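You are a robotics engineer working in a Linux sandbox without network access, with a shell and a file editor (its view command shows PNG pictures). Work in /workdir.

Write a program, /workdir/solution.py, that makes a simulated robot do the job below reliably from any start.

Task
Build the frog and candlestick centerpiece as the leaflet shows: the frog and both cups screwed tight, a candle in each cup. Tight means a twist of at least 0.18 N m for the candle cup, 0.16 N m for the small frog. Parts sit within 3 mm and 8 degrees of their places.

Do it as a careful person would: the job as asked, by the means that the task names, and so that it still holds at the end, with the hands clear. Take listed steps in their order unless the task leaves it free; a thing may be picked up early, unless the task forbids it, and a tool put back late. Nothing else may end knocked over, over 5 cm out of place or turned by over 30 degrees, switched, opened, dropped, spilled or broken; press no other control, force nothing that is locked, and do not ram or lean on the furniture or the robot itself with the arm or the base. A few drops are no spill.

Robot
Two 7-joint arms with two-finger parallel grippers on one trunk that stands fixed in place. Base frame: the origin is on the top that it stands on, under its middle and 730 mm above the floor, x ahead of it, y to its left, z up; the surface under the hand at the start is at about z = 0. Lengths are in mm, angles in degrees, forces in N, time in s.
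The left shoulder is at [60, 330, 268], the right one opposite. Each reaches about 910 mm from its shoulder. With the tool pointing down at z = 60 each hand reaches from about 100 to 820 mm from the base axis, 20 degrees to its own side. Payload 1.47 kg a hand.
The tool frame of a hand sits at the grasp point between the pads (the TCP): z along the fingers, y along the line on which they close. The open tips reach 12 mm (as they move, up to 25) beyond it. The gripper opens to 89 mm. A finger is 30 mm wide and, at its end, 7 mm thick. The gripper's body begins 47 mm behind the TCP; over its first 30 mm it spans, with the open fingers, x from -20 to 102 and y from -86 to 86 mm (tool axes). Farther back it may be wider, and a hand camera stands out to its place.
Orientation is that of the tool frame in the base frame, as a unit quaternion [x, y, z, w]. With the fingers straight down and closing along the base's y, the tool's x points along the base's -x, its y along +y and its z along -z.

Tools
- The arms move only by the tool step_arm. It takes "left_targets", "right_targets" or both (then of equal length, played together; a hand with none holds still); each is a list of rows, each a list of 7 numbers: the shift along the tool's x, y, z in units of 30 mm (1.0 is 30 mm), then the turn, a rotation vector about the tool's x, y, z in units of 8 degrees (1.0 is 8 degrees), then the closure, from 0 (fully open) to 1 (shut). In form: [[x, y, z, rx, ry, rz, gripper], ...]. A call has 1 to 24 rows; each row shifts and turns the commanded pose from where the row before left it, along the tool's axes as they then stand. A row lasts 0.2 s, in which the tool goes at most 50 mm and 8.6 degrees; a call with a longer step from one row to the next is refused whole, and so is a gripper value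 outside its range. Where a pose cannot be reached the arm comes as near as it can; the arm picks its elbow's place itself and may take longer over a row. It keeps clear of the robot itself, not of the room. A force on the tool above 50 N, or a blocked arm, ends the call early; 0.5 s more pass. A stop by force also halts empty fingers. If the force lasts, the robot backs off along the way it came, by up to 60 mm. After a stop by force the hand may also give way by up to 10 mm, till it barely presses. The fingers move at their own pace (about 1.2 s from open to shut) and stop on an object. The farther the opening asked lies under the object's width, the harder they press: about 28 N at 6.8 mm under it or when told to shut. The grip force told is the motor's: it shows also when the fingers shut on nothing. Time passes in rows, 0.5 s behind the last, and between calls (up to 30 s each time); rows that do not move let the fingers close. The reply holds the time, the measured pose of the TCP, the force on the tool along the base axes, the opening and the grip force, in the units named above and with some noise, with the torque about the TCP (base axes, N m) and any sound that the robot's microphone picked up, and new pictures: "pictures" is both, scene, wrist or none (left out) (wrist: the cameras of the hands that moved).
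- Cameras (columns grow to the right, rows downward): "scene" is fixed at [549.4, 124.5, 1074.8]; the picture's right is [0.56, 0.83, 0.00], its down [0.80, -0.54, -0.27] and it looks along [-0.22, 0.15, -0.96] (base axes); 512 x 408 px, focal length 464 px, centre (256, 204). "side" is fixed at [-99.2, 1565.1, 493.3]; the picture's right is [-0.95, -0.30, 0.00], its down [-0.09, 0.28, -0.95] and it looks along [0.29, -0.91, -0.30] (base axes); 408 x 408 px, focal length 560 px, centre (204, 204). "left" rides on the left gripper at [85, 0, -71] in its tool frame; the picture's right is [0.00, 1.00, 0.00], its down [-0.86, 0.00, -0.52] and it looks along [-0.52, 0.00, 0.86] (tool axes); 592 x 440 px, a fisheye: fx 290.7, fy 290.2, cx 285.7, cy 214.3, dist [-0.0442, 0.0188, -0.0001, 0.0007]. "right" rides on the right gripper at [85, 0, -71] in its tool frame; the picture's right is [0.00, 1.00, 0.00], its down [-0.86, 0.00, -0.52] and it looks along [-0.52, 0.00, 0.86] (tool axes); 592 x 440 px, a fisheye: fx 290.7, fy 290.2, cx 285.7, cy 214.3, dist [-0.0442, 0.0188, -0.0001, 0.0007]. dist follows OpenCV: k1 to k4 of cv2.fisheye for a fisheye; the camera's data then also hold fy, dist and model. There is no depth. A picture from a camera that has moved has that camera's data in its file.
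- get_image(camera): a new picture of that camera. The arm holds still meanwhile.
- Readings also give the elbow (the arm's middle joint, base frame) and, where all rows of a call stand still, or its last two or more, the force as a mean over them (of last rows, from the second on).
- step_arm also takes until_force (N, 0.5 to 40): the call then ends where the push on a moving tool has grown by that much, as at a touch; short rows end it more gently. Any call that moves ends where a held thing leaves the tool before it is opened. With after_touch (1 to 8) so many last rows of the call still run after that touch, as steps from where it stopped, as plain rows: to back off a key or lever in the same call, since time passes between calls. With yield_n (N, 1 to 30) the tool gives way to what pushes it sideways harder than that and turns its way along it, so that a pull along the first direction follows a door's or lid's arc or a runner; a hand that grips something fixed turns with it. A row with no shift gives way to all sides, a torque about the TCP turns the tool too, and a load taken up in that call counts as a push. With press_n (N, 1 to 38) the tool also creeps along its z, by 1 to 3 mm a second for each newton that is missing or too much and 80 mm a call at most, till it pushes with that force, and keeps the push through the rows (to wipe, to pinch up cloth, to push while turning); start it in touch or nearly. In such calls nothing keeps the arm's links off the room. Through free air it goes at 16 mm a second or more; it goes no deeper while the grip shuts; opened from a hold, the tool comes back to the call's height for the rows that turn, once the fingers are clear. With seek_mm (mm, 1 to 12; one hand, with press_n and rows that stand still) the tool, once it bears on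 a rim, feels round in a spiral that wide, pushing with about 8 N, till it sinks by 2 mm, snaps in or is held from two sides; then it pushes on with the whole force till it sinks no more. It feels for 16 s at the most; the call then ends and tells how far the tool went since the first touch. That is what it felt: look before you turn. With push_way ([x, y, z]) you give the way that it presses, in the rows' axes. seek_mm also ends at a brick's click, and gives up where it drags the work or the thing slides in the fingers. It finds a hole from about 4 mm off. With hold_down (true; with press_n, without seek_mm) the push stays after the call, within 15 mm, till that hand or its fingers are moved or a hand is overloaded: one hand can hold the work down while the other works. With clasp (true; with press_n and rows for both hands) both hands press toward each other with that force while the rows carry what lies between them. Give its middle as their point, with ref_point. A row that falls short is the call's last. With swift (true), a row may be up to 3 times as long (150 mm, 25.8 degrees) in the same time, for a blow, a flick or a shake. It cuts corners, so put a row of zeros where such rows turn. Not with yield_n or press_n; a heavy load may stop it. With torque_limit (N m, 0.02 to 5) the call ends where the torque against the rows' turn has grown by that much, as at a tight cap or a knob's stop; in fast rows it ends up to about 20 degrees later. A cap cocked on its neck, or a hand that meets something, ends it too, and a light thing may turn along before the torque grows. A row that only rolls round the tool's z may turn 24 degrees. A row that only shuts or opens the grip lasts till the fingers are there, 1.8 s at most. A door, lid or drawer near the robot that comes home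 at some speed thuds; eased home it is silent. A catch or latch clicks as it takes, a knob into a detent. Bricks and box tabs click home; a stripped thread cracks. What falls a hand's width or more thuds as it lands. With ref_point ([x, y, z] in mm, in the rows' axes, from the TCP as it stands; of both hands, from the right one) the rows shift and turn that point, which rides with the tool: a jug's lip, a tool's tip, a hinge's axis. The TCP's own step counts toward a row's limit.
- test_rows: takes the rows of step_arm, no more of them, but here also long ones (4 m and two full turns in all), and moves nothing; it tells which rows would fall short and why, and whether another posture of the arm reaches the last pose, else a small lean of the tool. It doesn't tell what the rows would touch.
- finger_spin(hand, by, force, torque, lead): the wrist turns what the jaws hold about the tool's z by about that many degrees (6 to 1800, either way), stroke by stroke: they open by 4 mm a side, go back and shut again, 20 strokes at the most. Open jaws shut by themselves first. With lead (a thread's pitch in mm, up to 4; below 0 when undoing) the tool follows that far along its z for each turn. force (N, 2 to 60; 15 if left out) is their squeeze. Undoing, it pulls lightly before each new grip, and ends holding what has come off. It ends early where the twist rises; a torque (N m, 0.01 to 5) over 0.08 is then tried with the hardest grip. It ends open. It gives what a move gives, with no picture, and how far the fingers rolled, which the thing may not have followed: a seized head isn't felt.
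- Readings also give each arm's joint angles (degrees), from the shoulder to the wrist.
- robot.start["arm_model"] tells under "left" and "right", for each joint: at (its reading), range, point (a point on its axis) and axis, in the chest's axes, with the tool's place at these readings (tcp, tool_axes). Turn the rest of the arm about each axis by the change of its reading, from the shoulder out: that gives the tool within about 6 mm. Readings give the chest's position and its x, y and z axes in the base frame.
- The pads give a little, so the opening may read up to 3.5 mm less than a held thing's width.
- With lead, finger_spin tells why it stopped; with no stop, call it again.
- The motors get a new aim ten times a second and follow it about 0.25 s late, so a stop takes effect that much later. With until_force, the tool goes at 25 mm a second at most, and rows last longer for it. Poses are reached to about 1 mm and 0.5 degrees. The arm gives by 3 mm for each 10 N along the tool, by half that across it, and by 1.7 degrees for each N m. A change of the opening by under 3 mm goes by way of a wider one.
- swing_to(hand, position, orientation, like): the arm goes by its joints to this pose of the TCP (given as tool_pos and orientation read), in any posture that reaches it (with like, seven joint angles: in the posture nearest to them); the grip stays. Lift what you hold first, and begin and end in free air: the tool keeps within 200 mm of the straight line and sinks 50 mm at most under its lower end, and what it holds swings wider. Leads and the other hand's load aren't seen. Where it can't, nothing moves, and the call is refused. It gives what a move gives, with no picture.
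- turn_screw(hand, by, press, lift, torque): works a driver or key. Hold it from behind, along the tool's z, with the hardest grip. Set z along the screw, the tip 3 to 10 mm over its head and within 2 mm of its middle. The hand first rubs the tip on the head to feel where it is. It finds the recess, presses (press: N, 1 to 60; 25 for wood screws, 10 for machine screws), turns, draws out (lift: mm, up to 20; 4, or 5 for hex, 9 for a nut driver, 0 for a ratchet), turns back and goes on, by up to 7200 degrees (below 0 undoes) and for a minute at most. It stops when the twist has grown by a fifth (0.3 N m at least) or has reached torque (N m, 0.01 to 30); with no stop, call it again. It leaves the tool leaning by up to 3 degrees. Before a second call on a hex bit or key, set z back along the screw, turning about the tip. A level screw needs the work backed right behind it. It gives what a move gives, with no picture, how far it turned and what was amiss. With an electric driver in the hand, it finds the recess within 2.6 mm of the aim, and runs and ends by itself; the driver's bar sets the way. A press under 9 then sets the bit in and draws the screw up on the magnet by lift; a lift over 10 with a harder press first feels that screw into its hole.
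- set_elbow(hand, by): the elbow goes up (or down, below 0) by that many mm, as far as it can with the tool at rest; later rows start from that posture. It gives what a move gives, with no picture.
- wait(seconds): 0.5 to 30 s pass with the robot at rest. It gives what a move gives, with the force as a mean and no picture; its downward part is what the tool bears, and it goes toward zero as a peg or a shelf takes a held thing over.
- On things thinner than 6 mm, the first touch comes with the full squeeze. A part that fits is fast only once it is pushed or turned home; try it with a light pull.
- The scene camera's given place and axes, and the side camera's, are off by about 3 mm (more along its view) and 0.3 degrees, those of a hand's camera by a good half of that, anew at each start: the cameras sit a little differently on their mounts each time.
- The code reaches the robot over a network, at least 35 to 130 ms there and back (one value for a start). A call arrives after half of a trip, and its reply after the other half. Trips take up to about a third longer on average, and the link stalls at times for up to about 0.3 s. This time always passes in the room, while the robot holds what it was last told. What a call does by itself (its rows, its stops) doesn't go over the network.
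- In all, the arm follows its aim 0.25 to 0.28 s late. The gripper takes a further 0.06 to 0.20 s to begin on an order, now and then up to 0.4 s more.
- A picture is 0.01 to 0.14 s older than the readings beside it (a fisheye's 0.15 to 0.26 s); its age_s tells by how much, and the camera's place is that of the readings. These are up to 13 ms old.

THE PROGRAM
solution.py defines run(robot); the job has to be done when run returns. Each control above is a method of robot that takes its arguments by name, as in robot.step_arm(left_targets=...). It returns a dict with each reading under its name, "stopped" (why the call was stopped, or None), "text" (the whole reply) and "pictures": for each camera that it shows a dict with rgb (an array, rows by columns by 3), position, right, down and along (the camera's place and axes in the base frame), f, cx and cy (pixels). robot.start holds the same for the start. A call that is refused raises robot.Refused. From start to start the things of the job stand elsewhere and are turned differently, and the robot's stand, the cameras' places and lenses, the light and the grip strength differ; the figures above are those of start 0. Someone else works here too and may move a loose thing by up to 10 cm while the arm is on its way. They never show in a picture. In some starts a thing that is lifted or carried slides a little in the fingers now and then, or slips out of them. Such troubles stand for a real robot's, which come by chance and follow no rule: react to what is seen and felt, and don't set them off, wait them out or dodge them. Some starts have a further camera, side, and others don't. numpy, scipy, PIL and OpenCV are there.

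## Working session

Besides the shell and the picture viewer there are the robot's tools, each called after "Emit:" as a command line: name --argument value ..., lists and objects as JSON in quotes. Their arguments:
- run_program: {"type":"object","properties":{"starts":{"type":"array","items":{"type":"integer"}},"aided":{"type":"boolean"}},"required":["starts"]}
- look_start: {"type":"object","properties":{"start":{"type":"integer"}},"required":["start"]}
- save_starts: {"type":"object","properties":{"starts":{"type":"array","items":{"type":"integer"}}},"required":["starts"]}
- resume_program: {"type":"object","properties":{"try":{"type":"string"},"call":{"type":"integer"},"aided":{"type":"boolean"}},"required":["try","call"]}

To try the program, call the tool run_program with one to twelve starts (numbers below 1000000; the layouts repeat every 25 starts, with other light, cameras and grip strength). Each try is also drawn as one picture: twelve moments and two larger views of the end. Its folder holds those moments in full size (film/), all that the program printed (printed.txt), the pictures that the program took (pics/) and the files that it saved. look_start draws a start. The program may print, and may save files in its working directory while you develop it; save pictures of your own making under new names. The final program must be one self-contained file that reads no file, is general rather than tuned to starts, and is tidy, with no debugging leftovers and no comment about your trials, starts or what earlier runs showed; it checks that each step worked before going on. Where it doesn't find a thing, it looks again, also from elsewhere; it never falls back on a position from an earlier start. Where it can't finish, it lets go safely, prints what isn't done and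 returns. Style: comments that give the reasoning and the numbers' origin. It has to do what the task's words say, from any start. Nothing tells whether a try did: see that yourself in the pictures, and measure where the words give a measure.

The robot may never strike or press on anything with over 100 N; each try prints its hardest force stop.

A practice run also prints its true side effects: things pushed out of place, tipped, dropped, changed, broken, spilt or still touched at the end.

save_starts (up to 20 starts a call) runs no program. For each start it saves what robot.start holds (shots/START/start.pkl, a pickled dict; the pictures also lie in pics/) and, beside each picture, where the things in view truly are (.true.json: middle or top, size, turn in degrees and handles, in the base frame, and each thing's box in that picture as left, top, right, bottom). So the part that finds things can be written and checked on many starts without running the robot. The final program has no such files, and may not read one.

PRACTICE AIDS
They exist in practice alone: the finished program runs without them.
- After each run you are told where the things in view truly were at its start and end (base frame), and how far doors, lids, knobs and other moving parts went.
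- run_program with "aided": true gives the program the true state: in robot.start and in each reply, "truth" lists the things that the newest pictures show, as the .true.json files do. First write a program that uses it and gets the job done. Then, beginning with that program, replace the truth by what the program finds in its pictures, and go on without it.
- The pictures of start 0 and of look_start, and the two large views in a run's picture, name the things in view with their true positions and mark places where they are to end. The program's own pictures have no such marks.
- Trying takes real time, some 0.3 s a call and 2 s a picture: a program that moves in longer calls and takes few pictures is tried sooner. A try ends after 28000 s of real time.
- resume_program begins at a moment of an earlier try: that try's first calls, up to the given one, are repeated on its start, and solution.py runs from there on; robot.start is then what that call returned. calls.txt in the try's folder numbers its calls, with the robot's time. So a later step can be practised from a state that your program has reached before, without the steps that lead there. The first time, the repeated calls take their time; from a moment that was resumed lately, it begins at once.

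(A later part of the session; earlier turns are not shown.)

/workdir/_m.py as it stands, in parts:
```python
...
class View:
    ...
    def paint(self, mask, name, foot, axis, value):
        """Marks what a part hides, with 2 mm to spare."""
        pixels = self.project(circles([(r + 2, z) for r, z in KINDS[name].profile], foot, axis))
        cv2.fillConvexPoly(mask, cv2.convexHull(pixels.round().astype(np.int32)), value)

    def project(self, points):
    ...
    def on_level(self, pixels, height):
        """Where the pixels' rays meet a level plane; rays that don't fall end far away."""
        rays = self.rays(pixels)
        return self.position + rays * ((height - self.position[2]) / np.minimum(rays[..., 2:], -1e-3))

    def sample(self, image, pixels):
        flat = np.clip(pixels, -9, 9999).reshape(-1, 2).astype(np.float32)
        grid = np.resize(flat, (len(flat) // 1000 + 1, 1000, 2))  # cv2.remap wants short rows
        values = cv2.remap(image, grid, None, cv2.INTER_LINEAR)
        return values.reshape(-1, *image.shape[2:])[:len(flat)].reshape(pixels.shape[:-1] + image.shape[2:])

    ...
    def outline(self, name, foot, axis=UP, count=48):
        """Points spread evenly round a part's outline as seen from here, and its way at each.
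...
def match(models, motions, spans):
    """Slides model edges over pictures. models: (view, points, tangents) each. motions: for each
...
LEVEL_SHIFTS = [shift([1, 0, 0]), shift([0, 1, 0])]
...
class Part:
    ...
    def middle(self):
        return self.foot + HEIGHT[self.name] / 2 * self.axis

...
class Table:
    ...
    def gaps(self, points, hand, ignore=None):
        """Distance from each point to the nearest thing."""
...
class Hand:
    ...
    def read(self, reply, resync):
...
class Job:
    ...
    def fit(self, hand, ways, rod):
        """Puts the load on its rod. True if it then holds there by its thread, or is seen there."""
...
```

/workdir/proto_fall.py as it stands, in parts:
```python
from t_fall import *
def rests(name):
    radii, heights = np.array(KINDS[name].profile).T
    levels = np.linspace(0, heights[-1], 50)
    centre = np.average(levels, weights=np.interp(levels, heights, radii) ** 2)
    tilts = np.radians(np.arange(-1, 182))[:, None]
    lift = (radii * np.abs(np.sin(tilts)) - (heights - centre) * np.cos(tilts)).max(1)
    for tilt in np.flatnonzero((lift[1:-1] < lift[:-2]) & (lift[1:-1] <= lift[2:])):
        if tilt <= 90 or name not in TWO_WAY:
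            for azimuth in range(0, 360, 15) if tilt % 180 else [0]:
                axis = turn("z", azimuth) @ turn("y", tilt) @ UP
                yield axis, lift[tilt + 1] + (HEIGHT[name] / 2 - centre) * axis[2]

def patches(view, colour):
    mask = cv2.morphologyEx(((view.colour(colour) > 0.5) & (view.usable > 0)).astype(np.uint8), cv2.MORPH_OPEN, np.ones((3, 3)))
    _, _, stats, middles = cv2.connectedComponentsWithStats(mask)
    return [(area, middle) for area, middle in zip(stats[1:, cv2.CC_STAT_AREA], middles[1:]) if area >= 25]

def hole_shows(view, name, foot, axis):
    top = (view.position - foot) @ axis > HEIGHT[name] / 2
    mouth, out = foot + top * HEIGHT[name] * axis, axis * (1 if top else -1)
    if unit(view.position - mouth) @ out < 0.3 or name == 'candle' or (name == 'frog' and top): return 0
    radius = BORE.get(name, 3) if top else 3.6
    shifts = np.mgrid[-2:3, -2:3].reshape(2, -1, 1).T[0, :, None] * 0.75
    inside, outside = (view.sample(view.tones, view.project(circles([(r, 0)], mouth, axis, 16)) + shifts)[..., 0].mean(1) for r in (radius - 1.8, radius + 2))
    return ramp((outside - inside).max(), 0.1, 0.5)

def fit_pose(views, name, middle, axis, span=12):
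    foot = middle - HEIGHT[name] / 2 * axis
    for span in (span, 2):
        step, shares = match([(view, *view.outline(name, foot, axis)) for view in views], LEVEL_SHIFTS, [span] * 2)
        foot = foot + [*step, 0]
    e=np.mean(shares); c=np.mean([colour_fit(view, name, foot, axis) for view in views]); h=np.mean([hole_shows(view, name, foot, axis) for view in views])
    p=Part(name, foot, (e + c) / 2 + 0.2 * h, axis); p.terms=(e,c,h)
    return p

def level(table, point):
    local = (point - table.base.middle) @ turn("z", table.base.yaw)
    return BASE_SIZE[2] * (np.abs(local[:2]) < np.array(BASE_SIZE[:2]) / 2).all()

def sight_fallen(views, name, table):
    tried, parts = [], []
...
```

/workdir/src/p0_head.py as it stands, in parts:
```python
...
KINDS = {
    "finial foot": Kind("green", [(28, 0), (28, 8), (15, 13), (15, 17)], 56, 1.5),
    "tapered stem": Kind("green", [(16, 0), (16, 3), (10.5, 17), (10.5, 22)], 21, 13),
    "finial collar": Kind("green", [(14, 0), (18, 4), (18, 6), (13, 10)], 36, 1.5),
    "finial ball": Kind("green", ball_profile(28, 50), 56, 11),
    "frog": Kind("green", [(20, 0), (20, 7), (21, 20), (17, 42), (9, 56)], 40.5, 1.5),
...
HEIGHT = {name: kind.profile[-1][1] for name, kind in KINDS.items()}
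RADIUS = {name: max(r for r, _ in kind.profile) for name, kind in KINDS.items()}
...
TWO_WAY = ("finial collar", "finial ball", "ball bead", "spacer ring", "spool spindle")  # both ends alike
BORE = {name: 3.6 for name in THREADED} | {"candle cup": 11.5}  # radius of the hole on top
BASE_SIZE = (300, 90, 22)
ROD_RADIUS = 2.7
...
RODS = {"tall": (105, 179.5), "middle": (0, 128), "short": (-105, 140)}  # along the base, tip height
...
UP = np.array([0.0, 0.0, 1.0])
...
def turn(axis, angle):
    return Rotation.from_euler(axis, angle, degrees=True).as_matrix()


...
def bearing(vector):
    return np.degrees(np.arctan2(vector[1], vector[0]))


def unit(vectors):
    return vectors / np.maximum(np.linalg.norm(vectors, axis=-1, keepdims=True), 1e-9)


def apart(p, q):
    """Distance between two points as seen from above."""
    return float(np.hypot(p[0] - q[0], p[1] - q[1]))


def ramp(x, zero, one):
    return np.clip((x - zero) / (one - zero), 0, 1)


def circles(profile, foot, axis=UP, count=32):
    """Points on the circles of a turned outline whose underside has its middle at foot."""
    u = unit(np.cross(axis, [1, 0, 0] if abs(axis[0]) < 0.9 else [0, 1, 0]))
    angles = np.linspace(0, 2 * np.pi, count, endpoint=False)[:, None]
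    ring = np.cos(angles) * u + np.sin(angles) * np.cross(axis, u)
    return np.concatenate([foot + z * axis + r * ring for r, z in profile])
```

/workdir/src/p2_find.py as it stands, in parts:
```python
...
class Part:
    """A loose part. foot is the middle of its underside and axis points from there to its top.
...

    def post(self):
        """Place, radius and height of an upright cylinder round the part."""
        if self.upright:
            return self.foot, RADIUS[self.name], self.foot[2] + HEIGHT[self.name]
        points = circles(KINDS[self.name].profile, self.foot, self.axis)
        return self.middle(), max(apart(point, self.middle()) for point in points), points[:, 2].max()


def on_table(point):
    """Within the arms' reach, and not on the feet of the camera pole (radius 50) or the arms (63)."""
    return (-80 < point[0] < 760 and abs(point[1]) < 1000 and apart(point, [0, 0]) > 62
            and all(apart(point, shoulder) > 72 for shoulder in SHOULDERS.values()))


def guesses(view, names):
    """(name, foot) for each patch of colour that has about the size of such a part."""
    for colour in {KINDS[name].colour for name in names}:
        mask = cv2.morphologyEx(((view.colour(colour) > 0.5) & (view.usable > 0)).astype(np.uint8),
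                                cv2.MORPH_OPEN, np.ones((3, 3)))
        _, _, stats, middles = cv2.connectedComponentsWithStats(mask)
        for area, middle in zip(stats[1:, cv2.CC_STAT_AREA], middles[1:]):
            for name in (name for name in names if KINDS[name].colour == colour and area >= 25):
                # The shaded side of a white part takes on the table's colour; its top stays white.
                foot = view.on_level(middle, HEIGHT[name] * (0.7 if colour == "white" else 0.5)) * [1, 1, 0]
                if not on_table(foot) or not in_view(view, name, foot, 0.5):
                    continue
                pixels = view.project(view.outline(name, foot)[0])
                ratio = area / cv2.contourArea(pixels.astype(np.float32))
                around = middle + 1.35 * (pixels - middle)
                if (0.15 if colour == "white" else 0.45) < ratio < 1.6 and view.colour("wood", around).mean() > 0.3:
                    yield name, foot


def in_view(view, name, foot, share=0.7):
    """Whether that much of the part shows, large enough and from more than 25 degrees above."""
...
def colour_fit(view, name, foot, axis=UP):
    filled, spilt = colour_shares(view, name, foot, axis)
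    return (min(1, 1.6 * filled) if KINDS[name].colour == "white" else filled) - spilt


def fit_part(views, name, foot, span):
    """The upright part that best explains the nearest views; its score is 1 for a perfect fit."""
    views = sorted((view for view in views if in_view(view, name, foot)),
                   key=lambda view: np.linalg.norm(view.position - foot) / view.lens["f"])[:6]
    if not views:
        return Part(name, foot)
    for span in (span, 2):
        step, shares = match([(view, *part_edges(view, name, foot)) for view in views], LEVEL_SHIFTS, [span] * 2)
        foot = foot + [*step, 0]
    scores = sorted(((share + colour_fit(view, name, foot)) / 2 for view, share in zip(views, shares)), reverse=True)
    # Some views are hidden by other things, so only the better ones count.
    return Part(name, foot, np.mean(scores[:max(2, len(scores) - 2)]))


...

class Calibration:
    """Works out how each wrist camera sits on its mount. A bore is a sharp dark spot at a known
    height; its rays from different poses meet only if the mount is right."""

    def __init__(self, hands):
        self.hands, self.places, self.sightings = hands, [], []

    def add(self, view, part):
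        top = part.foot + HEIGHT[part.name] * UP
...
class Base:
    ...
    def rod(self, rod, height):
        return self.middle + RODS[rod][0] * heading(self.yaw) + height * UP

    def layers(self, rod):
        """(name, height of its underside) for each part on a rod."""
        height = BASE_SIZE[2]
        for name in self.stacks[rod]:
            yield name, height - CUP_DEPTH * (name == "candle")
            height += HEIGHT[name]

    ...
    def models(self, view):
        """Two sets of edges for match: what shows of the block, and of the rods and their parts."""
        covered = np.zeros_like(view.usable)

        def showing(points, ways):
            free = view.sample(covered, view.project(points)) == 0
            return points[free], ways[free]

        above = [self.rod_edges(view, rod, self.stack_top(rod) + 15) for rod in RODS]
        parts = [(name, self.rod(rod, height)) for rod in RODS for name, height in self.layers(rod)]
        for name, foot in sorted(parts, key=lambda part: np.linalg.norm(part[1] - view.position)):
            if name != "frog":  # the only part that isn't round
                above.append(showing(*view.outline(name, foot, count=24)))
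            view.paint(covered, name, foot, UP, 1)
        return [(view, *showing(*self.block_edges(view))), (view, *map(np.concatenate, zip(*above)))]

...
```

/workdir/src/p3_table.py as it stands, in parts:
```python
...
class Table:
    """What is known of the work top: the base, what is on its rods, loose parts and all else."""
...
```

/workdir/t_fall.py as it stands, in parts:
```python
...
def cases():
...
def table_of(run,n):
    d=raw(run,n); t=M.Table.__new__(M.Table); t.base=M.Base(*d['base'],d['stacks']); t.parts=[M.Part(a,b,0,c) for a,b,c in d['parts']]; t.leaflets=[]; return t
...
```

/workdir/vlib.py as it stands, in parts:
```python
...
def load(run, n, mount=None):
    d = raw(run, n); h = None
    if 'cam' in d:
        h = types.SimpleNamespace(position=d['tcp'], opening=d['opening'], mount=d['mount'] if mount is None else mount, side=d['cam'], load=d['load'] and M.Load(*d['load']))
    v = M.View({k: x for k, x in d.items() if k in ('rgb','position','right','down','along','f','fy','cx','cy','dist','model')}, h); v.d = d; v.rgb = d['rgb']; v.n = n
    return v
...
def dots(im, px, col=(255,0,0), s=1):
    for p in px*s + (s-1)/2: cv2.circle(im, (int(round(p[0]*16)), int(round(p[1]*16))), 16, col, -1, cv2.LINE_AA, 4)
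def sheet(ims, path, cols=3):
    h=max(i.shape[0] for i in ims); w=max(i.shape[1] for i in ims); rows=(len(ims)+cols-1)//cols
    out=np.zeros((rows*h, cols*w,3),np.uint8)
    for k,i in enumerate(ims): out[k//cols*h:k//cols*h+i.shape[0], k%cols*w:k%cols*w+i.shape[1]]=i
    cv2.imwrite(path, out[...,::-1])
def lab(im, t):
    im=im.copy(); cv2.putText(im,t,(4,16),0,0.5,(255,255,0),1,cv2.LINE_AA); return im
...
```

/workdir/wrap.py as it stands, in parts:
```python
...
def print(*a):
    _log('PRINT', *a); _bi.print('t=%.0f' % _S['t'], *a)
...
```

View /workdir/view/s.png

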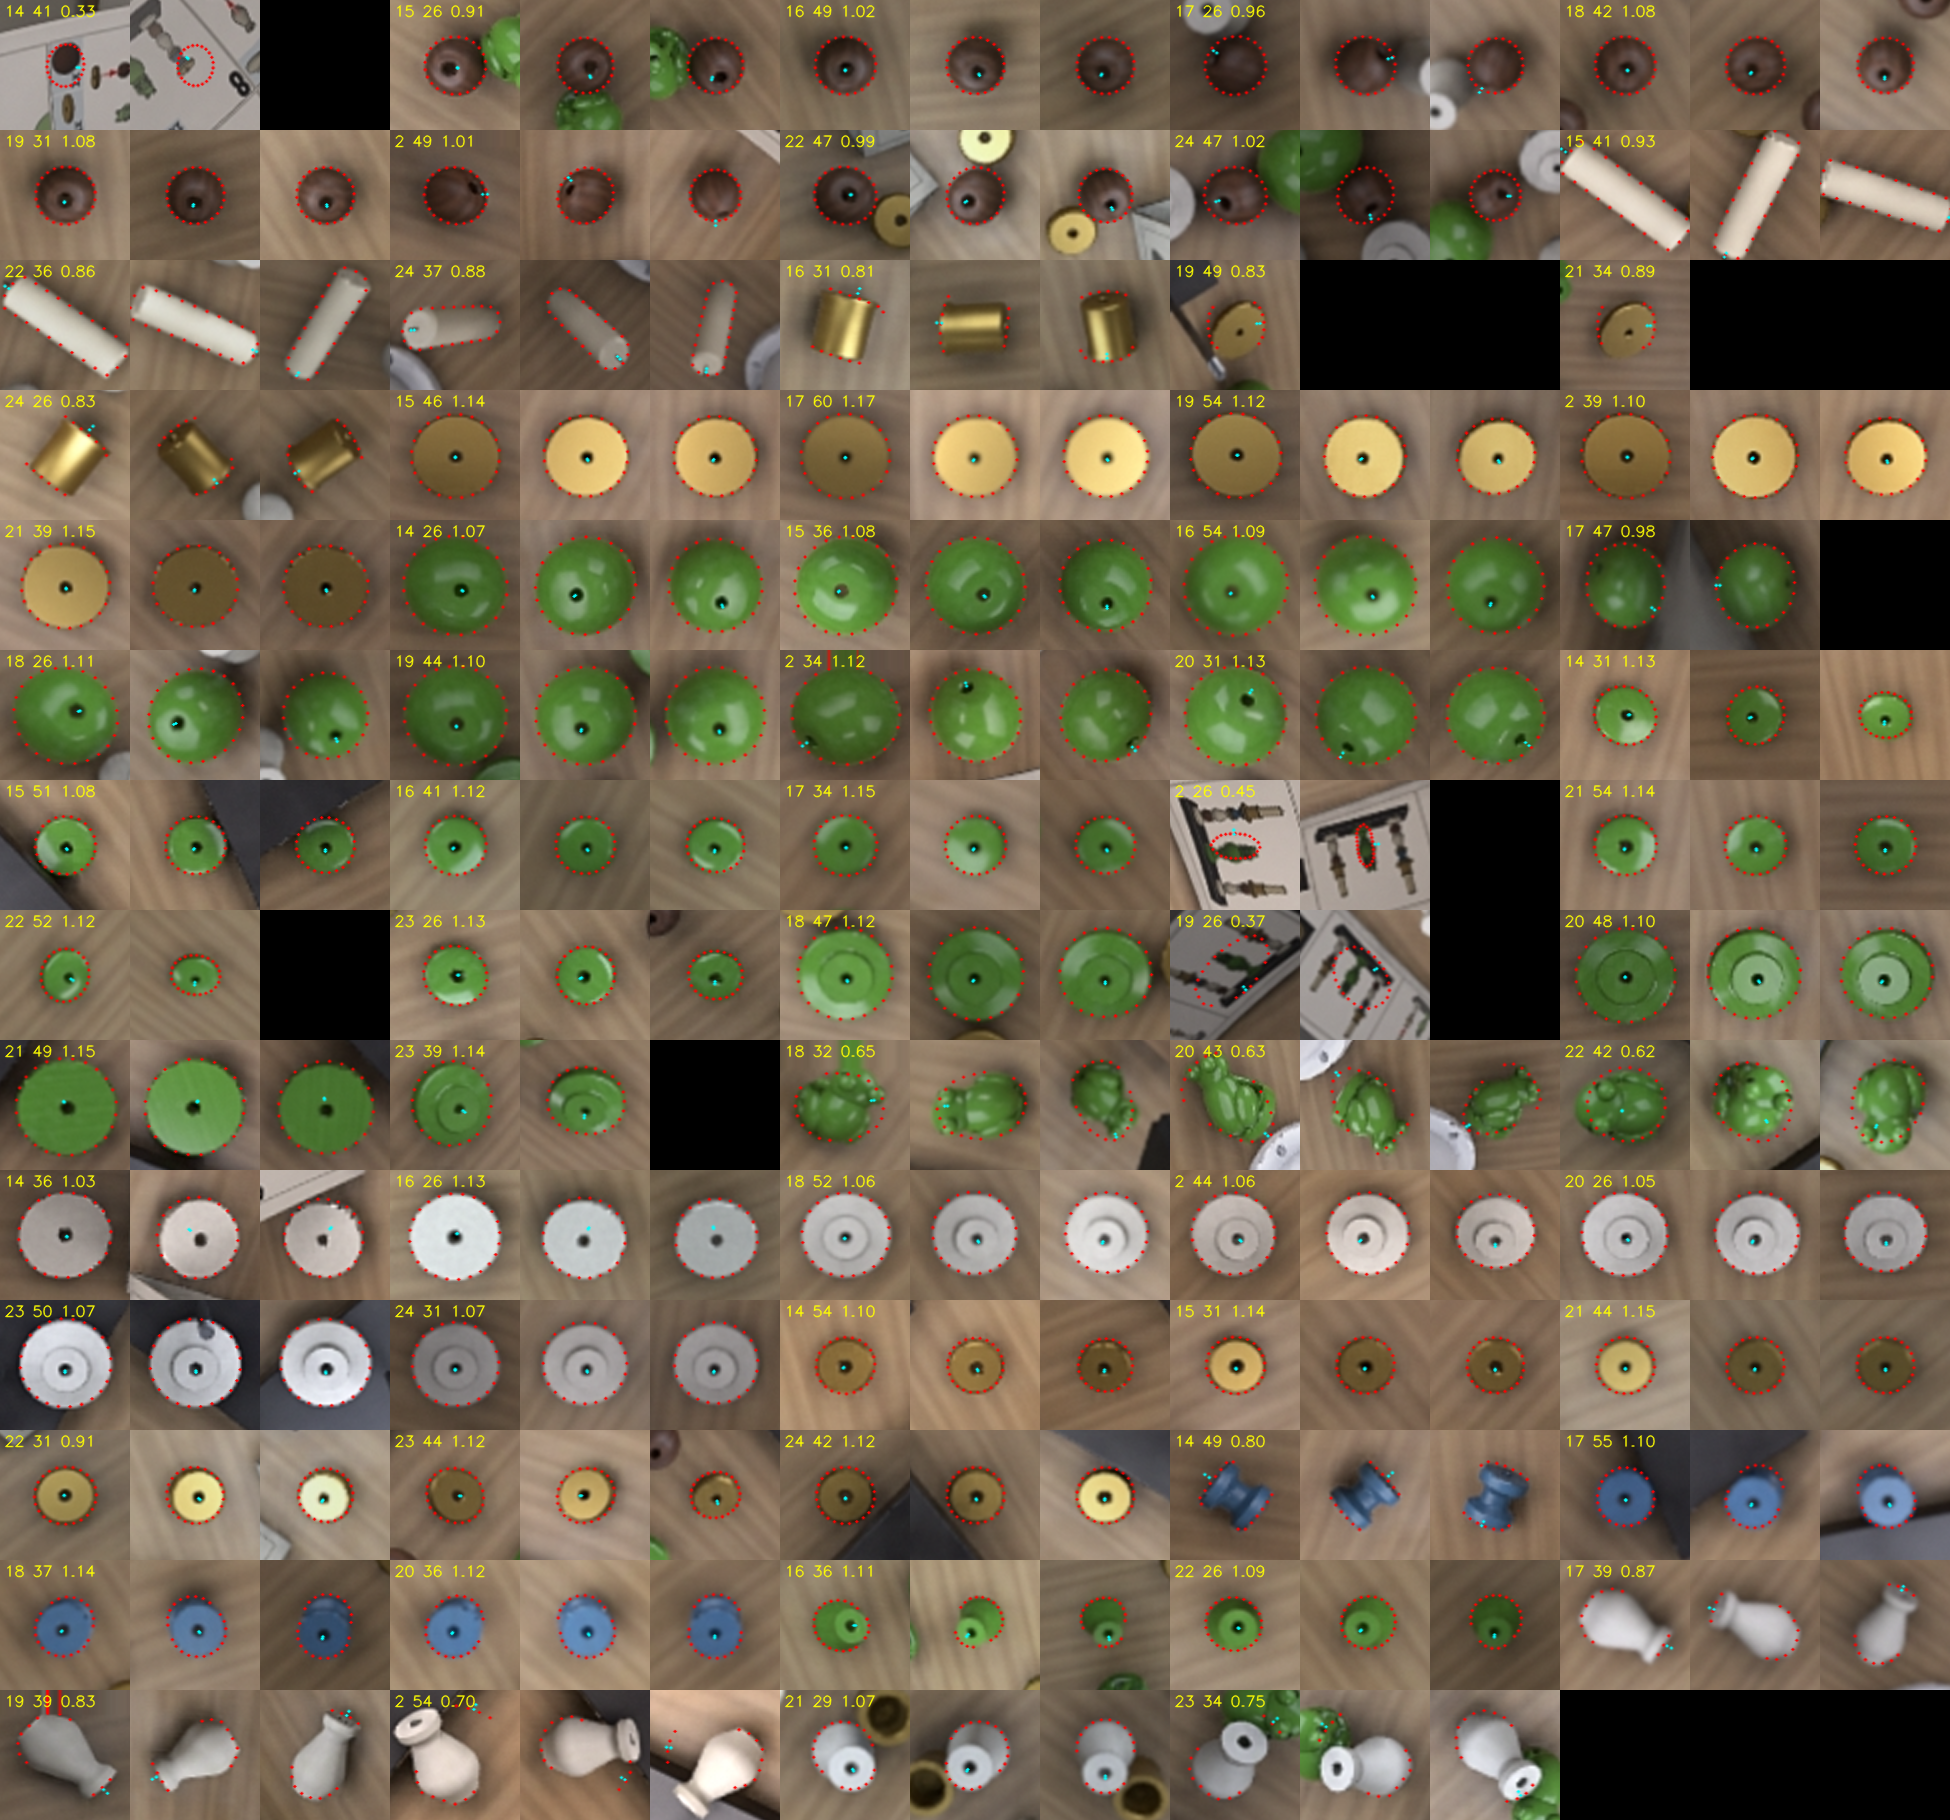

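```bash
cd /workdir; cat > t_x.py <<'EOF'
from proto_fall import *
ims=[]
for run,n,c in (('023_start14',41,[357,-172,15]),('023_start19',26,[306,-408,9]),('023_start15',41,[211,-118,11]),('023_start22',36,[216,-264,11]),('023_start24',37,[202,-84,11]),('023_start19',49,[290,71,16])):
    t=table_of(run,n); c=np.array(c,float)
    print(run,[(p.name,p.middle().round()) for p in t.parts if apart(p.middle(),c)<70], t.gaps(c,None), t.base.middle,t.base.yaw)
    for k in range(3):
        v=load(run,n+k); m=v.project(c)
        ims.append(cv2.resize(cv2.getRectSubPix(v.rgb,(110,110),tuple(m.tolist())),None,fx=3,fy=3,interpolation=cv2.INTER_CUBIC))
sheet(ims,'view/s.png',6)
EOF
python3 t_x.py
```

```text
023_start14 [('candle', array([ 373., -207.,   40.])), ('ball bead', array([ 329., -155.,   14.]))] 15.754692876614655 [361.01587302  67.74603175   0.        ] 100.1005291005291
023_start19 [('finial ball', array([ 361., -423.,   25.]))] 28.662399612208084 [ 330.0952381  -102.22222222    0.        ] 89.76455021150677
023_start15 [('spacer ring', array([253., -80.,   5.]))] 39.376532532393114 [333.96825397 262.73015873   0.        ] 91.23856117295998
023_start22 [('vase spindle', array([ 207., -323.,   26.]))] 42.60149956072233 [ 419.36507937 -154.22222222    0.        ] 96.14373988616005
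023_start24 [] 72.27332271864933 [308.76190476  68.76190476   0.        ] 94.045613662769
023_start19 [] 23.055993759834536 [ 330.0952381  -102.22222222    0.        ] 89.76455021150677
```

View /workdir/view/s.png

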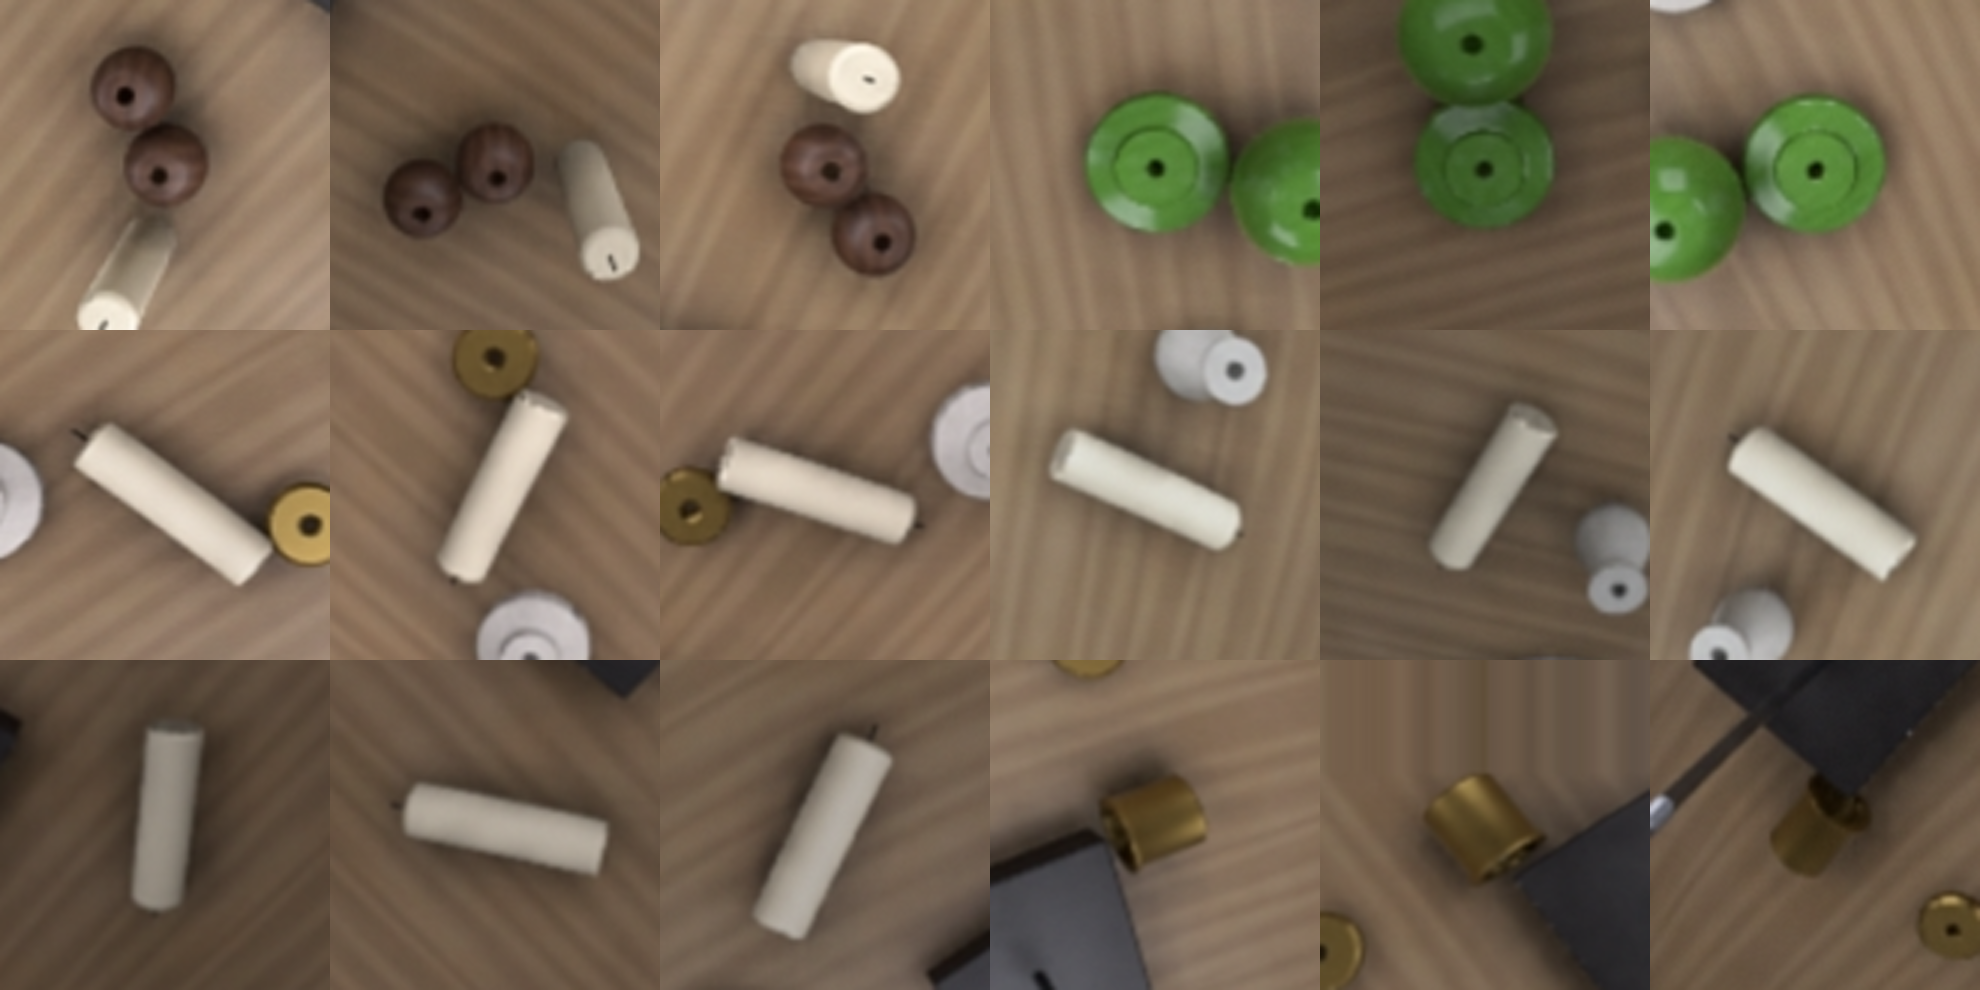

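```bash
cd /workdir; python3 - <<'EOF'
p='src/p2_find.py'; s=open(p).read()
s=s.replace('''    def post(self):
        """Place, radius and height of an upright cylinder round the part."""
        if self.upright:
            return self.foot, RADIUS[self.name], self.foot[2] + HEIGHT[self.name]
        points = circles(KINDS[self.name].profile, self.foot, self.axis)
        return self.middle(), max(apart(point, self.middle()) for point in points), points[:, 2].max()
''','''    def points(self):
        return circles(KINDS[self.name].profile, self.foot, self.axis)

    def below(self, point):
        """The spot under this point, at the level that the part rests on."""
        return np.array([*point[:2], self.points()[:, 2].min()])

    def girth(self):
        """The middle of its widest stretch, where a fallen part is gripped."""
        widest = [z for r, z in KINDS[self.name].profile if r > RADIUS[self.name] - 1.6]
        return self.foot + np.mean(widest) * self.axis

    def post(self):
        """Place, radius and height of an upright cylinder round the part."""
        points = self.points()
        return self.middle(), np.linalg.norm((points - self.middle())[:, :2], axis=1).max(), points[:, 2].max()
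''')
s=s.replace('''def guesses(view, names):
    """(name, foot) for each patch of colour that has about the size of such a part."""
    for colour in {KINDS[name].colour for name in names}:
        mask = cv2.morphologyEx(((view.colour(colour) > 0.5) & (view.usable > 0)).astype(np.uint8),
                                cv2.MORPH_OPEN, np.ones((3, 3)))
        _, _, stats, middles = cv2.connectedComponentsWithStats(mask)
        for area, middle in zip(stats[1:, cv2.CC_STAT_AREA], middles[1:]):
            for name in (name for name in names if KINDS[name].colour == colour and area >= 25):
''','''def patches(view, colour, known=()):
    """Area and middle pixel of each patch of this colour, without what the known parts cover."""
    mask = (view.colour(colour) > 0.5) * view.usable
    for part in known:
        if in_view(view, part.name, part.foot, 0.01):
            view.paint(mask, part.name, part.foot, part.axis, 0)
    _, _, stats, middles = cv2.connectedComponentsWithStats(cv2.morphologyEx(mask, cv2.MORPH_OPEN, np.ones((3, 3))))
    return [(area, middle) for area, middle in zip(stats[1:, cv2.CC_STAT_AREA], middles[1:]) if area >= 25]


def guesses(view, names):
    """(name, foot) for each patch of colour that has about the size of such a part."""
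    for colour in {KINDS[name].colour for name in names}:
        for area, middle in patches(view, colour):
            for name in (name for name in names if KINDS[name].colour == colour):
''')
s=s.replace('''def fit_part(views, name, foot, span):
    """The upright part that best explains the nearest views; its score is 1 for a perfect fit."""
    views = sorted((view for view in views if in_view(view, name, foot)),
                   key=lambda view: np.linalg.norm(view.position - foot) / view.lens["f"])[:6]
    if not views:''','''def nearest(views, name, foot, count):
    return sorted((view for view in views if in_view(view, name, foot)),
                  key=lambda view: np.linalg.norm(view.position - foot) / view.lens["f"])[:count]


def fit_part(views, name, foot, span):
    """The upright part that best explains the nearest views; its score is 1 for a perfect fit."""
    views = nearest(views, name, foot, 6)
    if not views:''')
s=s.replace('''class Calibration:''','''def rests(name):
    """(axis, height of the middle) for each way in which a part can come to rest: its centre of
    mass is then lower than it would be at a slightly different tilt."""
    radii, heights = np.array(KINDS[name].profile).T
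    levels = np.linspace(0, HEIGHT[name], 50)
    centre = np.average(levels, weights=np.interp(levels, heights, radii) ** 2)
    tilts = np.radians(np.arange(-1, 182))[:, None]
    lift = (radii * np.abs(np.sin(tilts)) - (heights - centre) * np.cos(tilts)).max(1)
    for tilt in np.flatnonzero((lift[1:-1] < lift[:-2]) & (lift[1:-1] <= lift[2:])):
        if tilt <= 90 or name not in TWO_WAY:
            for azimuth in range(0, 360, 15) if tilt % 180 else [0]:
                axis = turn("z", azimuth) @ turn("y", tilt) @ UP
                yield axis, lift[tilt + 1] + (HEIGHT[name] / 2 - centre) * axis[2]


def mark_shows(view, name, foot, axis):
    """0 to 1: whether the end that faces the camera has its dark mark, a hole or a wick."""
    if name == "candle":
        at, radii, facing = foot + (HEIGHT[name] + 3) * axis, (0, 4), 1
    else:
        top = (view.position - foot) @ axis > HEIGHT[name] / 2 and name in BORE
        at, hole = foot + top * HEIGHT[name] * axis, BORE[name] if top else ROD_RADIUS + 1
        radii, facing = (hole - 1.8, hole + 2), unit(view.position - at) @ (axis if top else -axis)
    shifts = 0.75 * np.mgrid[-2:3, -2:3].reshape(2, -1).T[:, None]
    inside, around = (view.sample(view.tones, view.project(circles([(radius, 0)], at, axis, 16)) + shifts)
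                      for radius in radii)
    return ramp((around - inside)[..., 0].mean(1).max(), 0.1, 0.5) * (facing > 0.3)


def fit_anyhow(views, name, middle_at):
    """The best of all resting poses; middle_at gives the place of the part's middle for a height.
    Outline and colour score as in fit_part; the mark tells one end from the other."""
    parts = []
    for axis, height in rests(name):
        foot = middle_at(height) - HEIGHT[name] / 2 * axis
        for span in (12, 2):
            step, shares = match([(view, *view.outline(name, foot, axis)) for view in views], LEVEL_SHIFTS, [span] * 2)
            foot = foot + [*step, 0]
        scores = [(share + colour_fit(view, name, foot, axis)) / 2 + 0.2 * mark_shows(view, name, foot, axis)
                  for view, share in zip(views, shares)]
        parts.append(Part(name, foot, np.mean(scores), axis))
    return max(parts, key=lambda part: part.score + 0.05 * part.upright)  # most parts stand


class Calibration:''')
s=s.replace('''    def layers(self, rod):''','''    def floor(self, point):
        """Height of what lies under this point: the block's top or the table."""
        local = (point - self.middle) @ turn("z", self.yaw)
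        return BASE_SIZE[2] * (np.abs(local[:2]) < np.array(BASE_SIZE[:2]) / 2).all()

    def parts(self):
        return [Part(name, self.rod(rod, height)) for rod in RODS for name, height in self.layers(rod)]

    def layers(self, rod):''')
s=s.replace('''        parts = [(name, self.rod(rod, height)) for rod in RODS for name, height in self.layers(rod)]
        for name, foot in sorted(parts, key=lambda part: np.linalg.norm(part[1] - view.position)):
            if name != "frog":  # the only part that isn't round
                above.append(showing(*view.outline(name, foot, count=24)))
            view.paint(covered, name, foot, UP, 1)
''','''        for part in sorted(self.parts(), key=lambda part: np.linalg.norm(part.foot - view.position)):
            if part.name != "frog":  # the only part that isn't round
                above.append(showing(*view.outline(part.name, part.foot, count=24)))
            view.paint(covered, part.name, part.foot, UP, 1)
''')
open(p,'w').write(s)

p='src/p3_table.py'; s=open(p).read()
s+='''
    def unclaimed(self, part, ignore=None):
        """Whether a sighting lies clear of all the things that are known already."""
        return self.gaps(part.below(part.middle()) + 5 * UP, None, ignore) > 4

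    def find_stray(self, views, name):
        """The best sighting of a part that is not on the list, however it lies."""
        low, tried, parts = min(height for _, height in rests(name)), [], []
        for view in views:
            for area, pixel in patches(view, KINDS[name].colour, self.parts + self.base.parts()):
                floor = self.base.floor(view.on_level(pixel, BASE_SIZE[2] + low))
                spot = view.on_level(pixel, floor + low) - low * UP
                area *= (np.linalg.norm(spot - view.position) / view.lens["f"]) ** 2  # now in square mm
                near = nearest(views, name, spot, 3)
                if (near and on_table(spot) and area > 0.3 * RADIUS[name] * HEIGHT[name]
                        and self.unclaimed(Part(name, spot)) and all(apart(spot, at) > 12 for at in tried)):
                    parts.append(fit_anyhow(near, name, lambda height: view.on_level(pixel, floor + height)))
                    parts[-1].score -= 0.1 * (len(near) == 1)  # many things fit a single view
                    tried += [spot, parts[-1].middle()]
        return max(filter(self.unclaimed, parts), key=lambda part: part.score, default=Part(name, 0 * UP))
'''
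open(p,'w').write(s)
EOF
cat > t_fall2.py <<'EOF'
from t_fall import *
import functools
tilt=lambda p: np.degrees(np.arccos(np.clip(p.axis[2],-1,1)))
@functools.lru_cache(None)
def leaflets(run):
    vs=[load(run,n) for n in range(1,24)]; t=table_of(run,24); return M.Table(vs,t.base,t.parts).leaflets
def one(c):
    views=[load(c['run'],n) for n in c.get('first',c['pics'])]; table=table_of(c['run'],views[0].n); table.leaflets=leaflets(c['run'])
    fits=[]; f0=M.fit_anyhow
    def f(*a): r=f0(*a); r.views=a[0]; fits.append(r); return r
    M.fit_anyhow=f
    t0=time.time(); p=table.find_stray(views,c['name']); dt=time.time()-t0; M.fit_anyhow=f0
    tr=c['truth'] and c['truth'][0]
    s='%s %-13s %d %4.1fs truth %s | '%(c['run'][9:],c['name'],views[0].n,dt,tr and (tr['centre'],tr.get('tilt')))
    for q in sorted(filter(table.unclaimed,fits),key=lambda q:-q.score)[:3]: s+='%s t%.0f a%.0f %.2f  '%(q.middle().round(),tilt(q),bearing(q.axis),q.score)
    im=None
    if p.score and not (p.upright and p.score>1):
        ims=[]
        for v in p.views:
            m=v.project(p.middle()); im=cv2.resize(v.rgb,None,fx=2,fy=2,interpolation=cv2.INTER_CUBIC); dots(im,v.project(v.outline(p.name,p.foot,p.axis,24)[0]),(255,0,0),2); dots(im,v.project(p.foot+np.outer([HEIGHT[p.name]+8,HEIGHT[p.name]+11],p.axis)),(0,255,255),2)
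            ims.append(cv2.getRectSubPix(im,(160,160),tuple((2*m).tolist())))
        im=lab(np.hstack(ims),'%s %d %.2f'%(c['run'][9:],views[0].n,p.score))
    return c['name'],s,im
if __name__=='__main__':
    from multiprocessing import Pool
    cv2.setNumThreads(1); np.set_printoptions(precision=0,suppress=True)
    R=sorted(Pool(2).map(one,cases(),6),key=lambda r:r[0])
    for _,s,_ in R: print(s)
    sheet([im for _,_,im in R if im is not None],'view/s.png',4)
EOF
time OMP_NUM_THREADS=1 python3 t_fall2.py
```

```text
14 ball bead     41  3.3s truth ([357.0, -172.0, 15.0], 0) | [ 357. -172.   14.] t0 a0 1.00  
15 ball bead     26  3.3s truth ([183.0, 107.0, 16.0], 163) | [182. 106.  14.] t0 a0 0.91  
16 ball bead     46  2.0s truth ([205.0, 751.0, 15.0], 180) | [204. 752.  14.] t0 a0 1.02  
17 ball bead     26  3.2s truth ([373.0, 220.0, 17.0], 127) | [374. 220.  17.] t43 a15 0.96  
18 ball bead     42  3.3s truth ([301.0, -505.0, 15.0], 180) | [ 302. -505.   14.] t0 a0 1.08  
19 ball bead     31  3.4s truth ([433.0, 215.0, 15.0], 180) | [434. 215.  14.] t0 a0 1.08  
2 ball bead     49  3.4s truth ([563.0, -293.0, 17.0], 141) | [ 563. -293.   17.] t43 a-75 1.01  
22 ball bead     47  3.0s truth ([502.0, 62.0, 15.0], 180) | [502.  62.  14.] t0 a0 0.99  
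24 ball bead     47  4.4s truth ([393.0, -224.0, 17.0], 137) | [ 393. -224.   17.] t43 a-150 1.02  [ 220. -925.   17.] t64 a60 0.65  
15 candle        41  2.1s truth ([211.0, -118.0, 11.0], 90) | [ 215. -117.   11.] t90 a-165 1.00  [ 346. -615.   11.] t90 a30 0.18  [ 270. -663.   11.] t90 a165 0.12  
22 candle        36  7.3s truth ([216.0, -264.0, 11.0], 90) | [ 219. -266.   11.] t90 a165 0.86  [ 309. -710.   11.] t90 a-105 0.46  [ 309. -780.   40.] t180 a0 0.32  
24 candle        37  7.5s truth ([202.0, -84.0, 11.0], 90) | [  65. -217.   40.] t0 a0 0.96  [  65. -217.   40.] t0 a0 0.96  [  64. -217.   40.] t0 a0 0.95  
16 candle cup    31  1.1s truth [] | [375. 362.  16.] t88 a75 0.80  
19 candle cup    49  1.2s truth [] | [290.  71.  16.] t88 a-90 0.77  
21 candle cup    34  0.1s truth [] | 
24 candle cup    26  1.0s truth [] | [148.  91.  16.] t88 a165 0.83  
15 drip pan      46  8.5s truth ([482.0, -242.0, 6.0], 0) | [ 482. -242.    6.] t0 a0 1.14  [ 367. -397.    6.] t180 a0 0.35  [ 373. -447.   25.] t90 a-45 0.33  
17 drip pan      60  4.7s truth ([462.0, -252.0, 6.0], 0) | [ 462. -253.    6.] t0 a0 1.17  [ 311. -483.   25.] t90 a180 0.32  [ 363. -551.    6.] t180 a0 0.31  
19 drip pan      54  6.6s truth ([558.0, -457.0, 6.0], 0) | [ 558. -457.    6.] t0 a0 1.12  [ 368. -651.    6.] t180 a0 0.40  [295.  91.  25.] t90 a-150 0.37  
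2 drip pan      39  5.7s truth ([533.0, -384.0, 6.0], 0) | [ 533. -384.    6.] t0 a0 1.10  [ 248. -592.   25.] t90 a180 0.41  [ 309. -483.   25.] t90 a180 0.40  
21 drip pan      39  2.6s truth ([196.0, 104.0, 6.0], 0) | [195. 104.   6.] t0 a0 1.15  [ 306. -408.    6.] t0 a0 0.25  
14 finial ball   26  3.4s truth ([537.0, -368.0, 25.0], 0) | [ 537. -368.   25.] t0 a0 1.07  
15 finial ball   36  3.5s truth ([207.0, 24.0, 25.0], 0) | [207.  23.  25.] t0 a0 1.08  
16 finial ball   54  3.1s truth ([221.0, -54.0, 25.0], 0) | [221. -54.  25.] t0 a0 1.09  
17 finial ball   44  1.4s truth ([688.0, -464.0, 28.0], 82) | [ 688. -464.   28.] t81 a165 0.87  
18 finial ball   26  4.3s truth ([441.0, -719.0, 25.0], 180) | [ 440. -718.   25.] t0 a0 1.11  [ 148. -130.   28.] t63 a-150 0.17  
19 finial ball   44  3.6s truth ([360.0, -388.0, 25.0], 0) | [ 360. -388.   25.] t0 a0 1.10  
2 finial ball   31  2.3s truth ([552.0, -559.0, 28.0], 114) | [ 552. -561.   28.] t63 a105 1.09  
20 finial ball   31  4.6s truth ([212.0, -522.0, 28.0], 35) | [ 212. -521.   27.] t40 a-165 1.13  [420. -37.  28.] t63 a-105 0.26  
14 finial collar 31  1.4s truth ([440.0, 460.0, 5.0], 0) | [440. 459.   5.] t0 a0 1.13  
15 finial collar 51  1.7s truth ([270.0, 197.0, 5.0], 0) | [270. 197.   5.] t0 a0 1.08  [ 669. -153.   18.] t90 a-135 0.32  
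16 finial collar 41  1.9s truth ([250.0, 465.0, 5.0], 0) | [250. 465.   5.] t0 a0 1.12  [ 92. 161.   5.] t0 a0 0.54  
17 finial collar 31  0.8s truth ([265.0, 9.0, 5.0], 0) | [265.   9.   5.] t0 a0 1.15  
2 finial collar 26  1.3s truth ([87.0, 61.0, 16.0], 180) | [ 683. -287.   18.] t90 a-135 0.28  
21 finial collar 54  1.7s truth ([320.0, 322.0, 5.0], 180) | [320. 322.   5.] t0 a0 1.14  
22 finial collar 52  1.9s truth ([142.0, -114.0, 5.0], 0) | [ 141. -115.    5.] t0 a0 1.12  [395.  42.   5.] t0 a0 0.52  
23 finial collar 26  1.7s truth ([156.0, -12.0, 5.0], 180) | [156. -12.   5.] t0 a0 1.13  
18 finial foot   47  1.9s truth ([146.0, -563.0, 9.0], 0) | [ 146. -563.    8.] t0 a0 1.12  [ 178. -823.   28.] t90 a-165 0.57  
19 finial foot   26  1.3s truth ([306.0, -408.0, 9.0], 0) | [ 306. -408.    8.] t0 a0 1.04  
20 finial foot   48  2.2s truth ([533.0, -416.0, 9.0], 0) | [ 533. -416.    8.] t0 a0 1.10  [ 135. -419.   28.] t90 a15 0.62  
21 finial foot   49  1.2s truth ([266.0, -11.0, 9.0], 180) | [267. -11.   8.] t180 a0 1.15  
23 finial foot   39  1.7s truth ([136.0, -87.0, 9.0], 0) | [135. -88.   8.] t0 a0 1.14  [140. -86.   8.] t180 a0 0.97  
18 frog          32  1.5s truth [] | [ 176. -827.   28.] t0 a0 0.65  [ 117. -109.   19.] t100 a90 0.49  
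20 frog          43  1.1s truth [] | [ 121. -413.   19.] t100 a135 0.63  
22 frog          42  1.3s truth [] | [398.  42.  28.] t0 a0 0.62  
14 round foot    36  2.3s truth ([563.0, 379.0, 9.0], 180) | [563. 379.   9.] t180 a0 1.03  [283. -68.  25.] t90 a-30 0.39  [394.   5.  31.] t0 a0 0.18  
16 round foot    26  4.2s truth ([87.0, 585.0, 9.0], 180) | [ 87. 585.   9.] t180 a0 1.13  [342. 211.  47.] t90 a-150 0.41  [ 69. 170.  25.] t90 a165 0.35  
18 round foot    52  5.0s truth ([363.0, -638.0, 9.0], 0) | [ 364. -638.    9.] t0 a0 1.06  [ 250. -863.   25.] t90 a-165 0.48  [ 311. -902.   25.] t90 a15 0.43  
2 round foot    44  8.2s truth ([193.0, -178.0, 9.0], 0) | [ 192. -179.    9.] t0 a0 1.06  [396. 368.  25.] t90 a165 0.51  [ 294. -586.   25.] t90 a-135 0.48  
20 round foot    26  5.7s truth ([293.0, -382.0, 9.0], 0) | [ 293. -382.    9.] t0 a0 1.05  [ 303. -693.   25.] t90 a-150 0.45  [ 252. -663.   25.] t90 a-165 0.40  
23 round foot    50  7.0s truth [] | [ 290. -163.   31.] t0 a0 1.07  [337.  78.  25.] t90 a-15 0.28  [ -14. -330.   25.] t90 a-90 0.24  
24 round foot    31  8.0s truth ([351.0, -235.0, 9.0], 0) | [ 351. -235.    9.] t0 a0 1.07  [ 195. -462.   25.] t90 a-165 0.56  [ 305. -385.   25.] t90 a-135 0.45  
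14 spacer ring   54  1.2s truth ([281.0, 261.0, 5.0], 180) | [282. 261.   4.] t0 a0 1.10  
15 spacer ring   31  5.6s truth ([253.0, -80.0, 5.0], 180) | [253. -81.   4.] t0 a0 1.14  [ 250. -287.   17.] t90 a-150 0.47  [ 315. -296.    4.] t0 a0 0.43  
21 spacer ring   44  4.1s truth ([205.0, -97.0, 5.0], 0) | [205. -97.   4.] t0 a0 1.15  [ 311. -392.   17.] t90 a0 0.34  [ 258. -573.   17.] t90 a-165 0.32  
22 spacer ring   31  2.3s truth ([476.0, 38.0, 5.0], 0) | [476.  38.   4.] t0 a0 0.91  [477.  37.   4.] t0 a0 0.83  
23 spacer ring   44  1.2s truth [] | [219. -86.   4.] t0 a0 1.12  
24 spacer ring   42  2.2s truth ([378.0, 29.0, 5.0], 180) | [378.  29.   4.] t0 a0 1.12  [148.  93.   4.] t0 a0 0.56  
14 spool spindle 46  1.1s truth ([467.0, 374.0, 15.0], 90) | [468. 374.  15.] t90 a-120 0.94  
17 spool spindle 52  1.0s truth ([288.0, -103.0, 15.0], 0) | [ 288. -104.   15.] t0 a0 1.10  
18 spool spindle 37  2.3s truth ([215.0, -55.0, 15.0], 0) | [215. -55.  15.] t0 a0 1.14  [-16.  73.  15.] t90 a-90 0.23  [-56.  40.  15.] t90 a45 0.16  
20 spool spindle 36  1.4s truth ([248.0, 168.0, 15.0], 0) | [248. 169.  15.] t0 a0 1.12  [-83. -17.  15.] t90 a75 0.17  
16 tapered stem  36  1.2s truth ([176.0, 208.0, 11.0], 0) | [174. 208.  11.] t0 a0 1.11  
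22 tapered stem  26  1.2s truth ([197.0, -33.0, 11.0], 0) | [196. -34.  11.] t0 a0 1.09  
17 vase spindle  39  4.6s truth ([142.0, -226.0, 16.0], 99) | [ 142. -226.   16.] t98 a15 0.87  [418.   9.  38.] t98 a135 0.29  [ -58. -327.   16.] t98 a-150 0.24  
19 vase spindle  36  2.6s truth ([587.0, 171.0, 16.0], 99) | [588. 171.  16.] t98 a-150 0.89  [349. -20.  38.] t98 a-45 0.22  [ 26. 410.  16.] t98 a45 0.22  
2 vase spindle  54  4.4s truth ([287.0, 18.0, 22.0], 60) | [280.  12.  16.] t98 a-75 0.70  [313.   4.  48.] t0 a0 0.30  [377.  33.  38.] t98 a60 0.28  
21 vase spindle  26  3.5s truth ([243.0, -187.0, 26.0], 0) | [ 242. -188.   26.] t0 a0 1.01  [408. 461.  16.] t98 a75 0.34  [329. -62.  38.] t98 a45 0.25  
23 vase spindle  31  2.2s truth ([420.0, -104.0, 27.0], 36) | [ 424. -103.   16.] t98 a0 0.80  [ 311. -839.   26.] t0 a0 0.33  [ 303. -880.   16.] t98 a-165 0.25  
real	2m30.632s
user	4m43.413s
sys	0m3.386s
```

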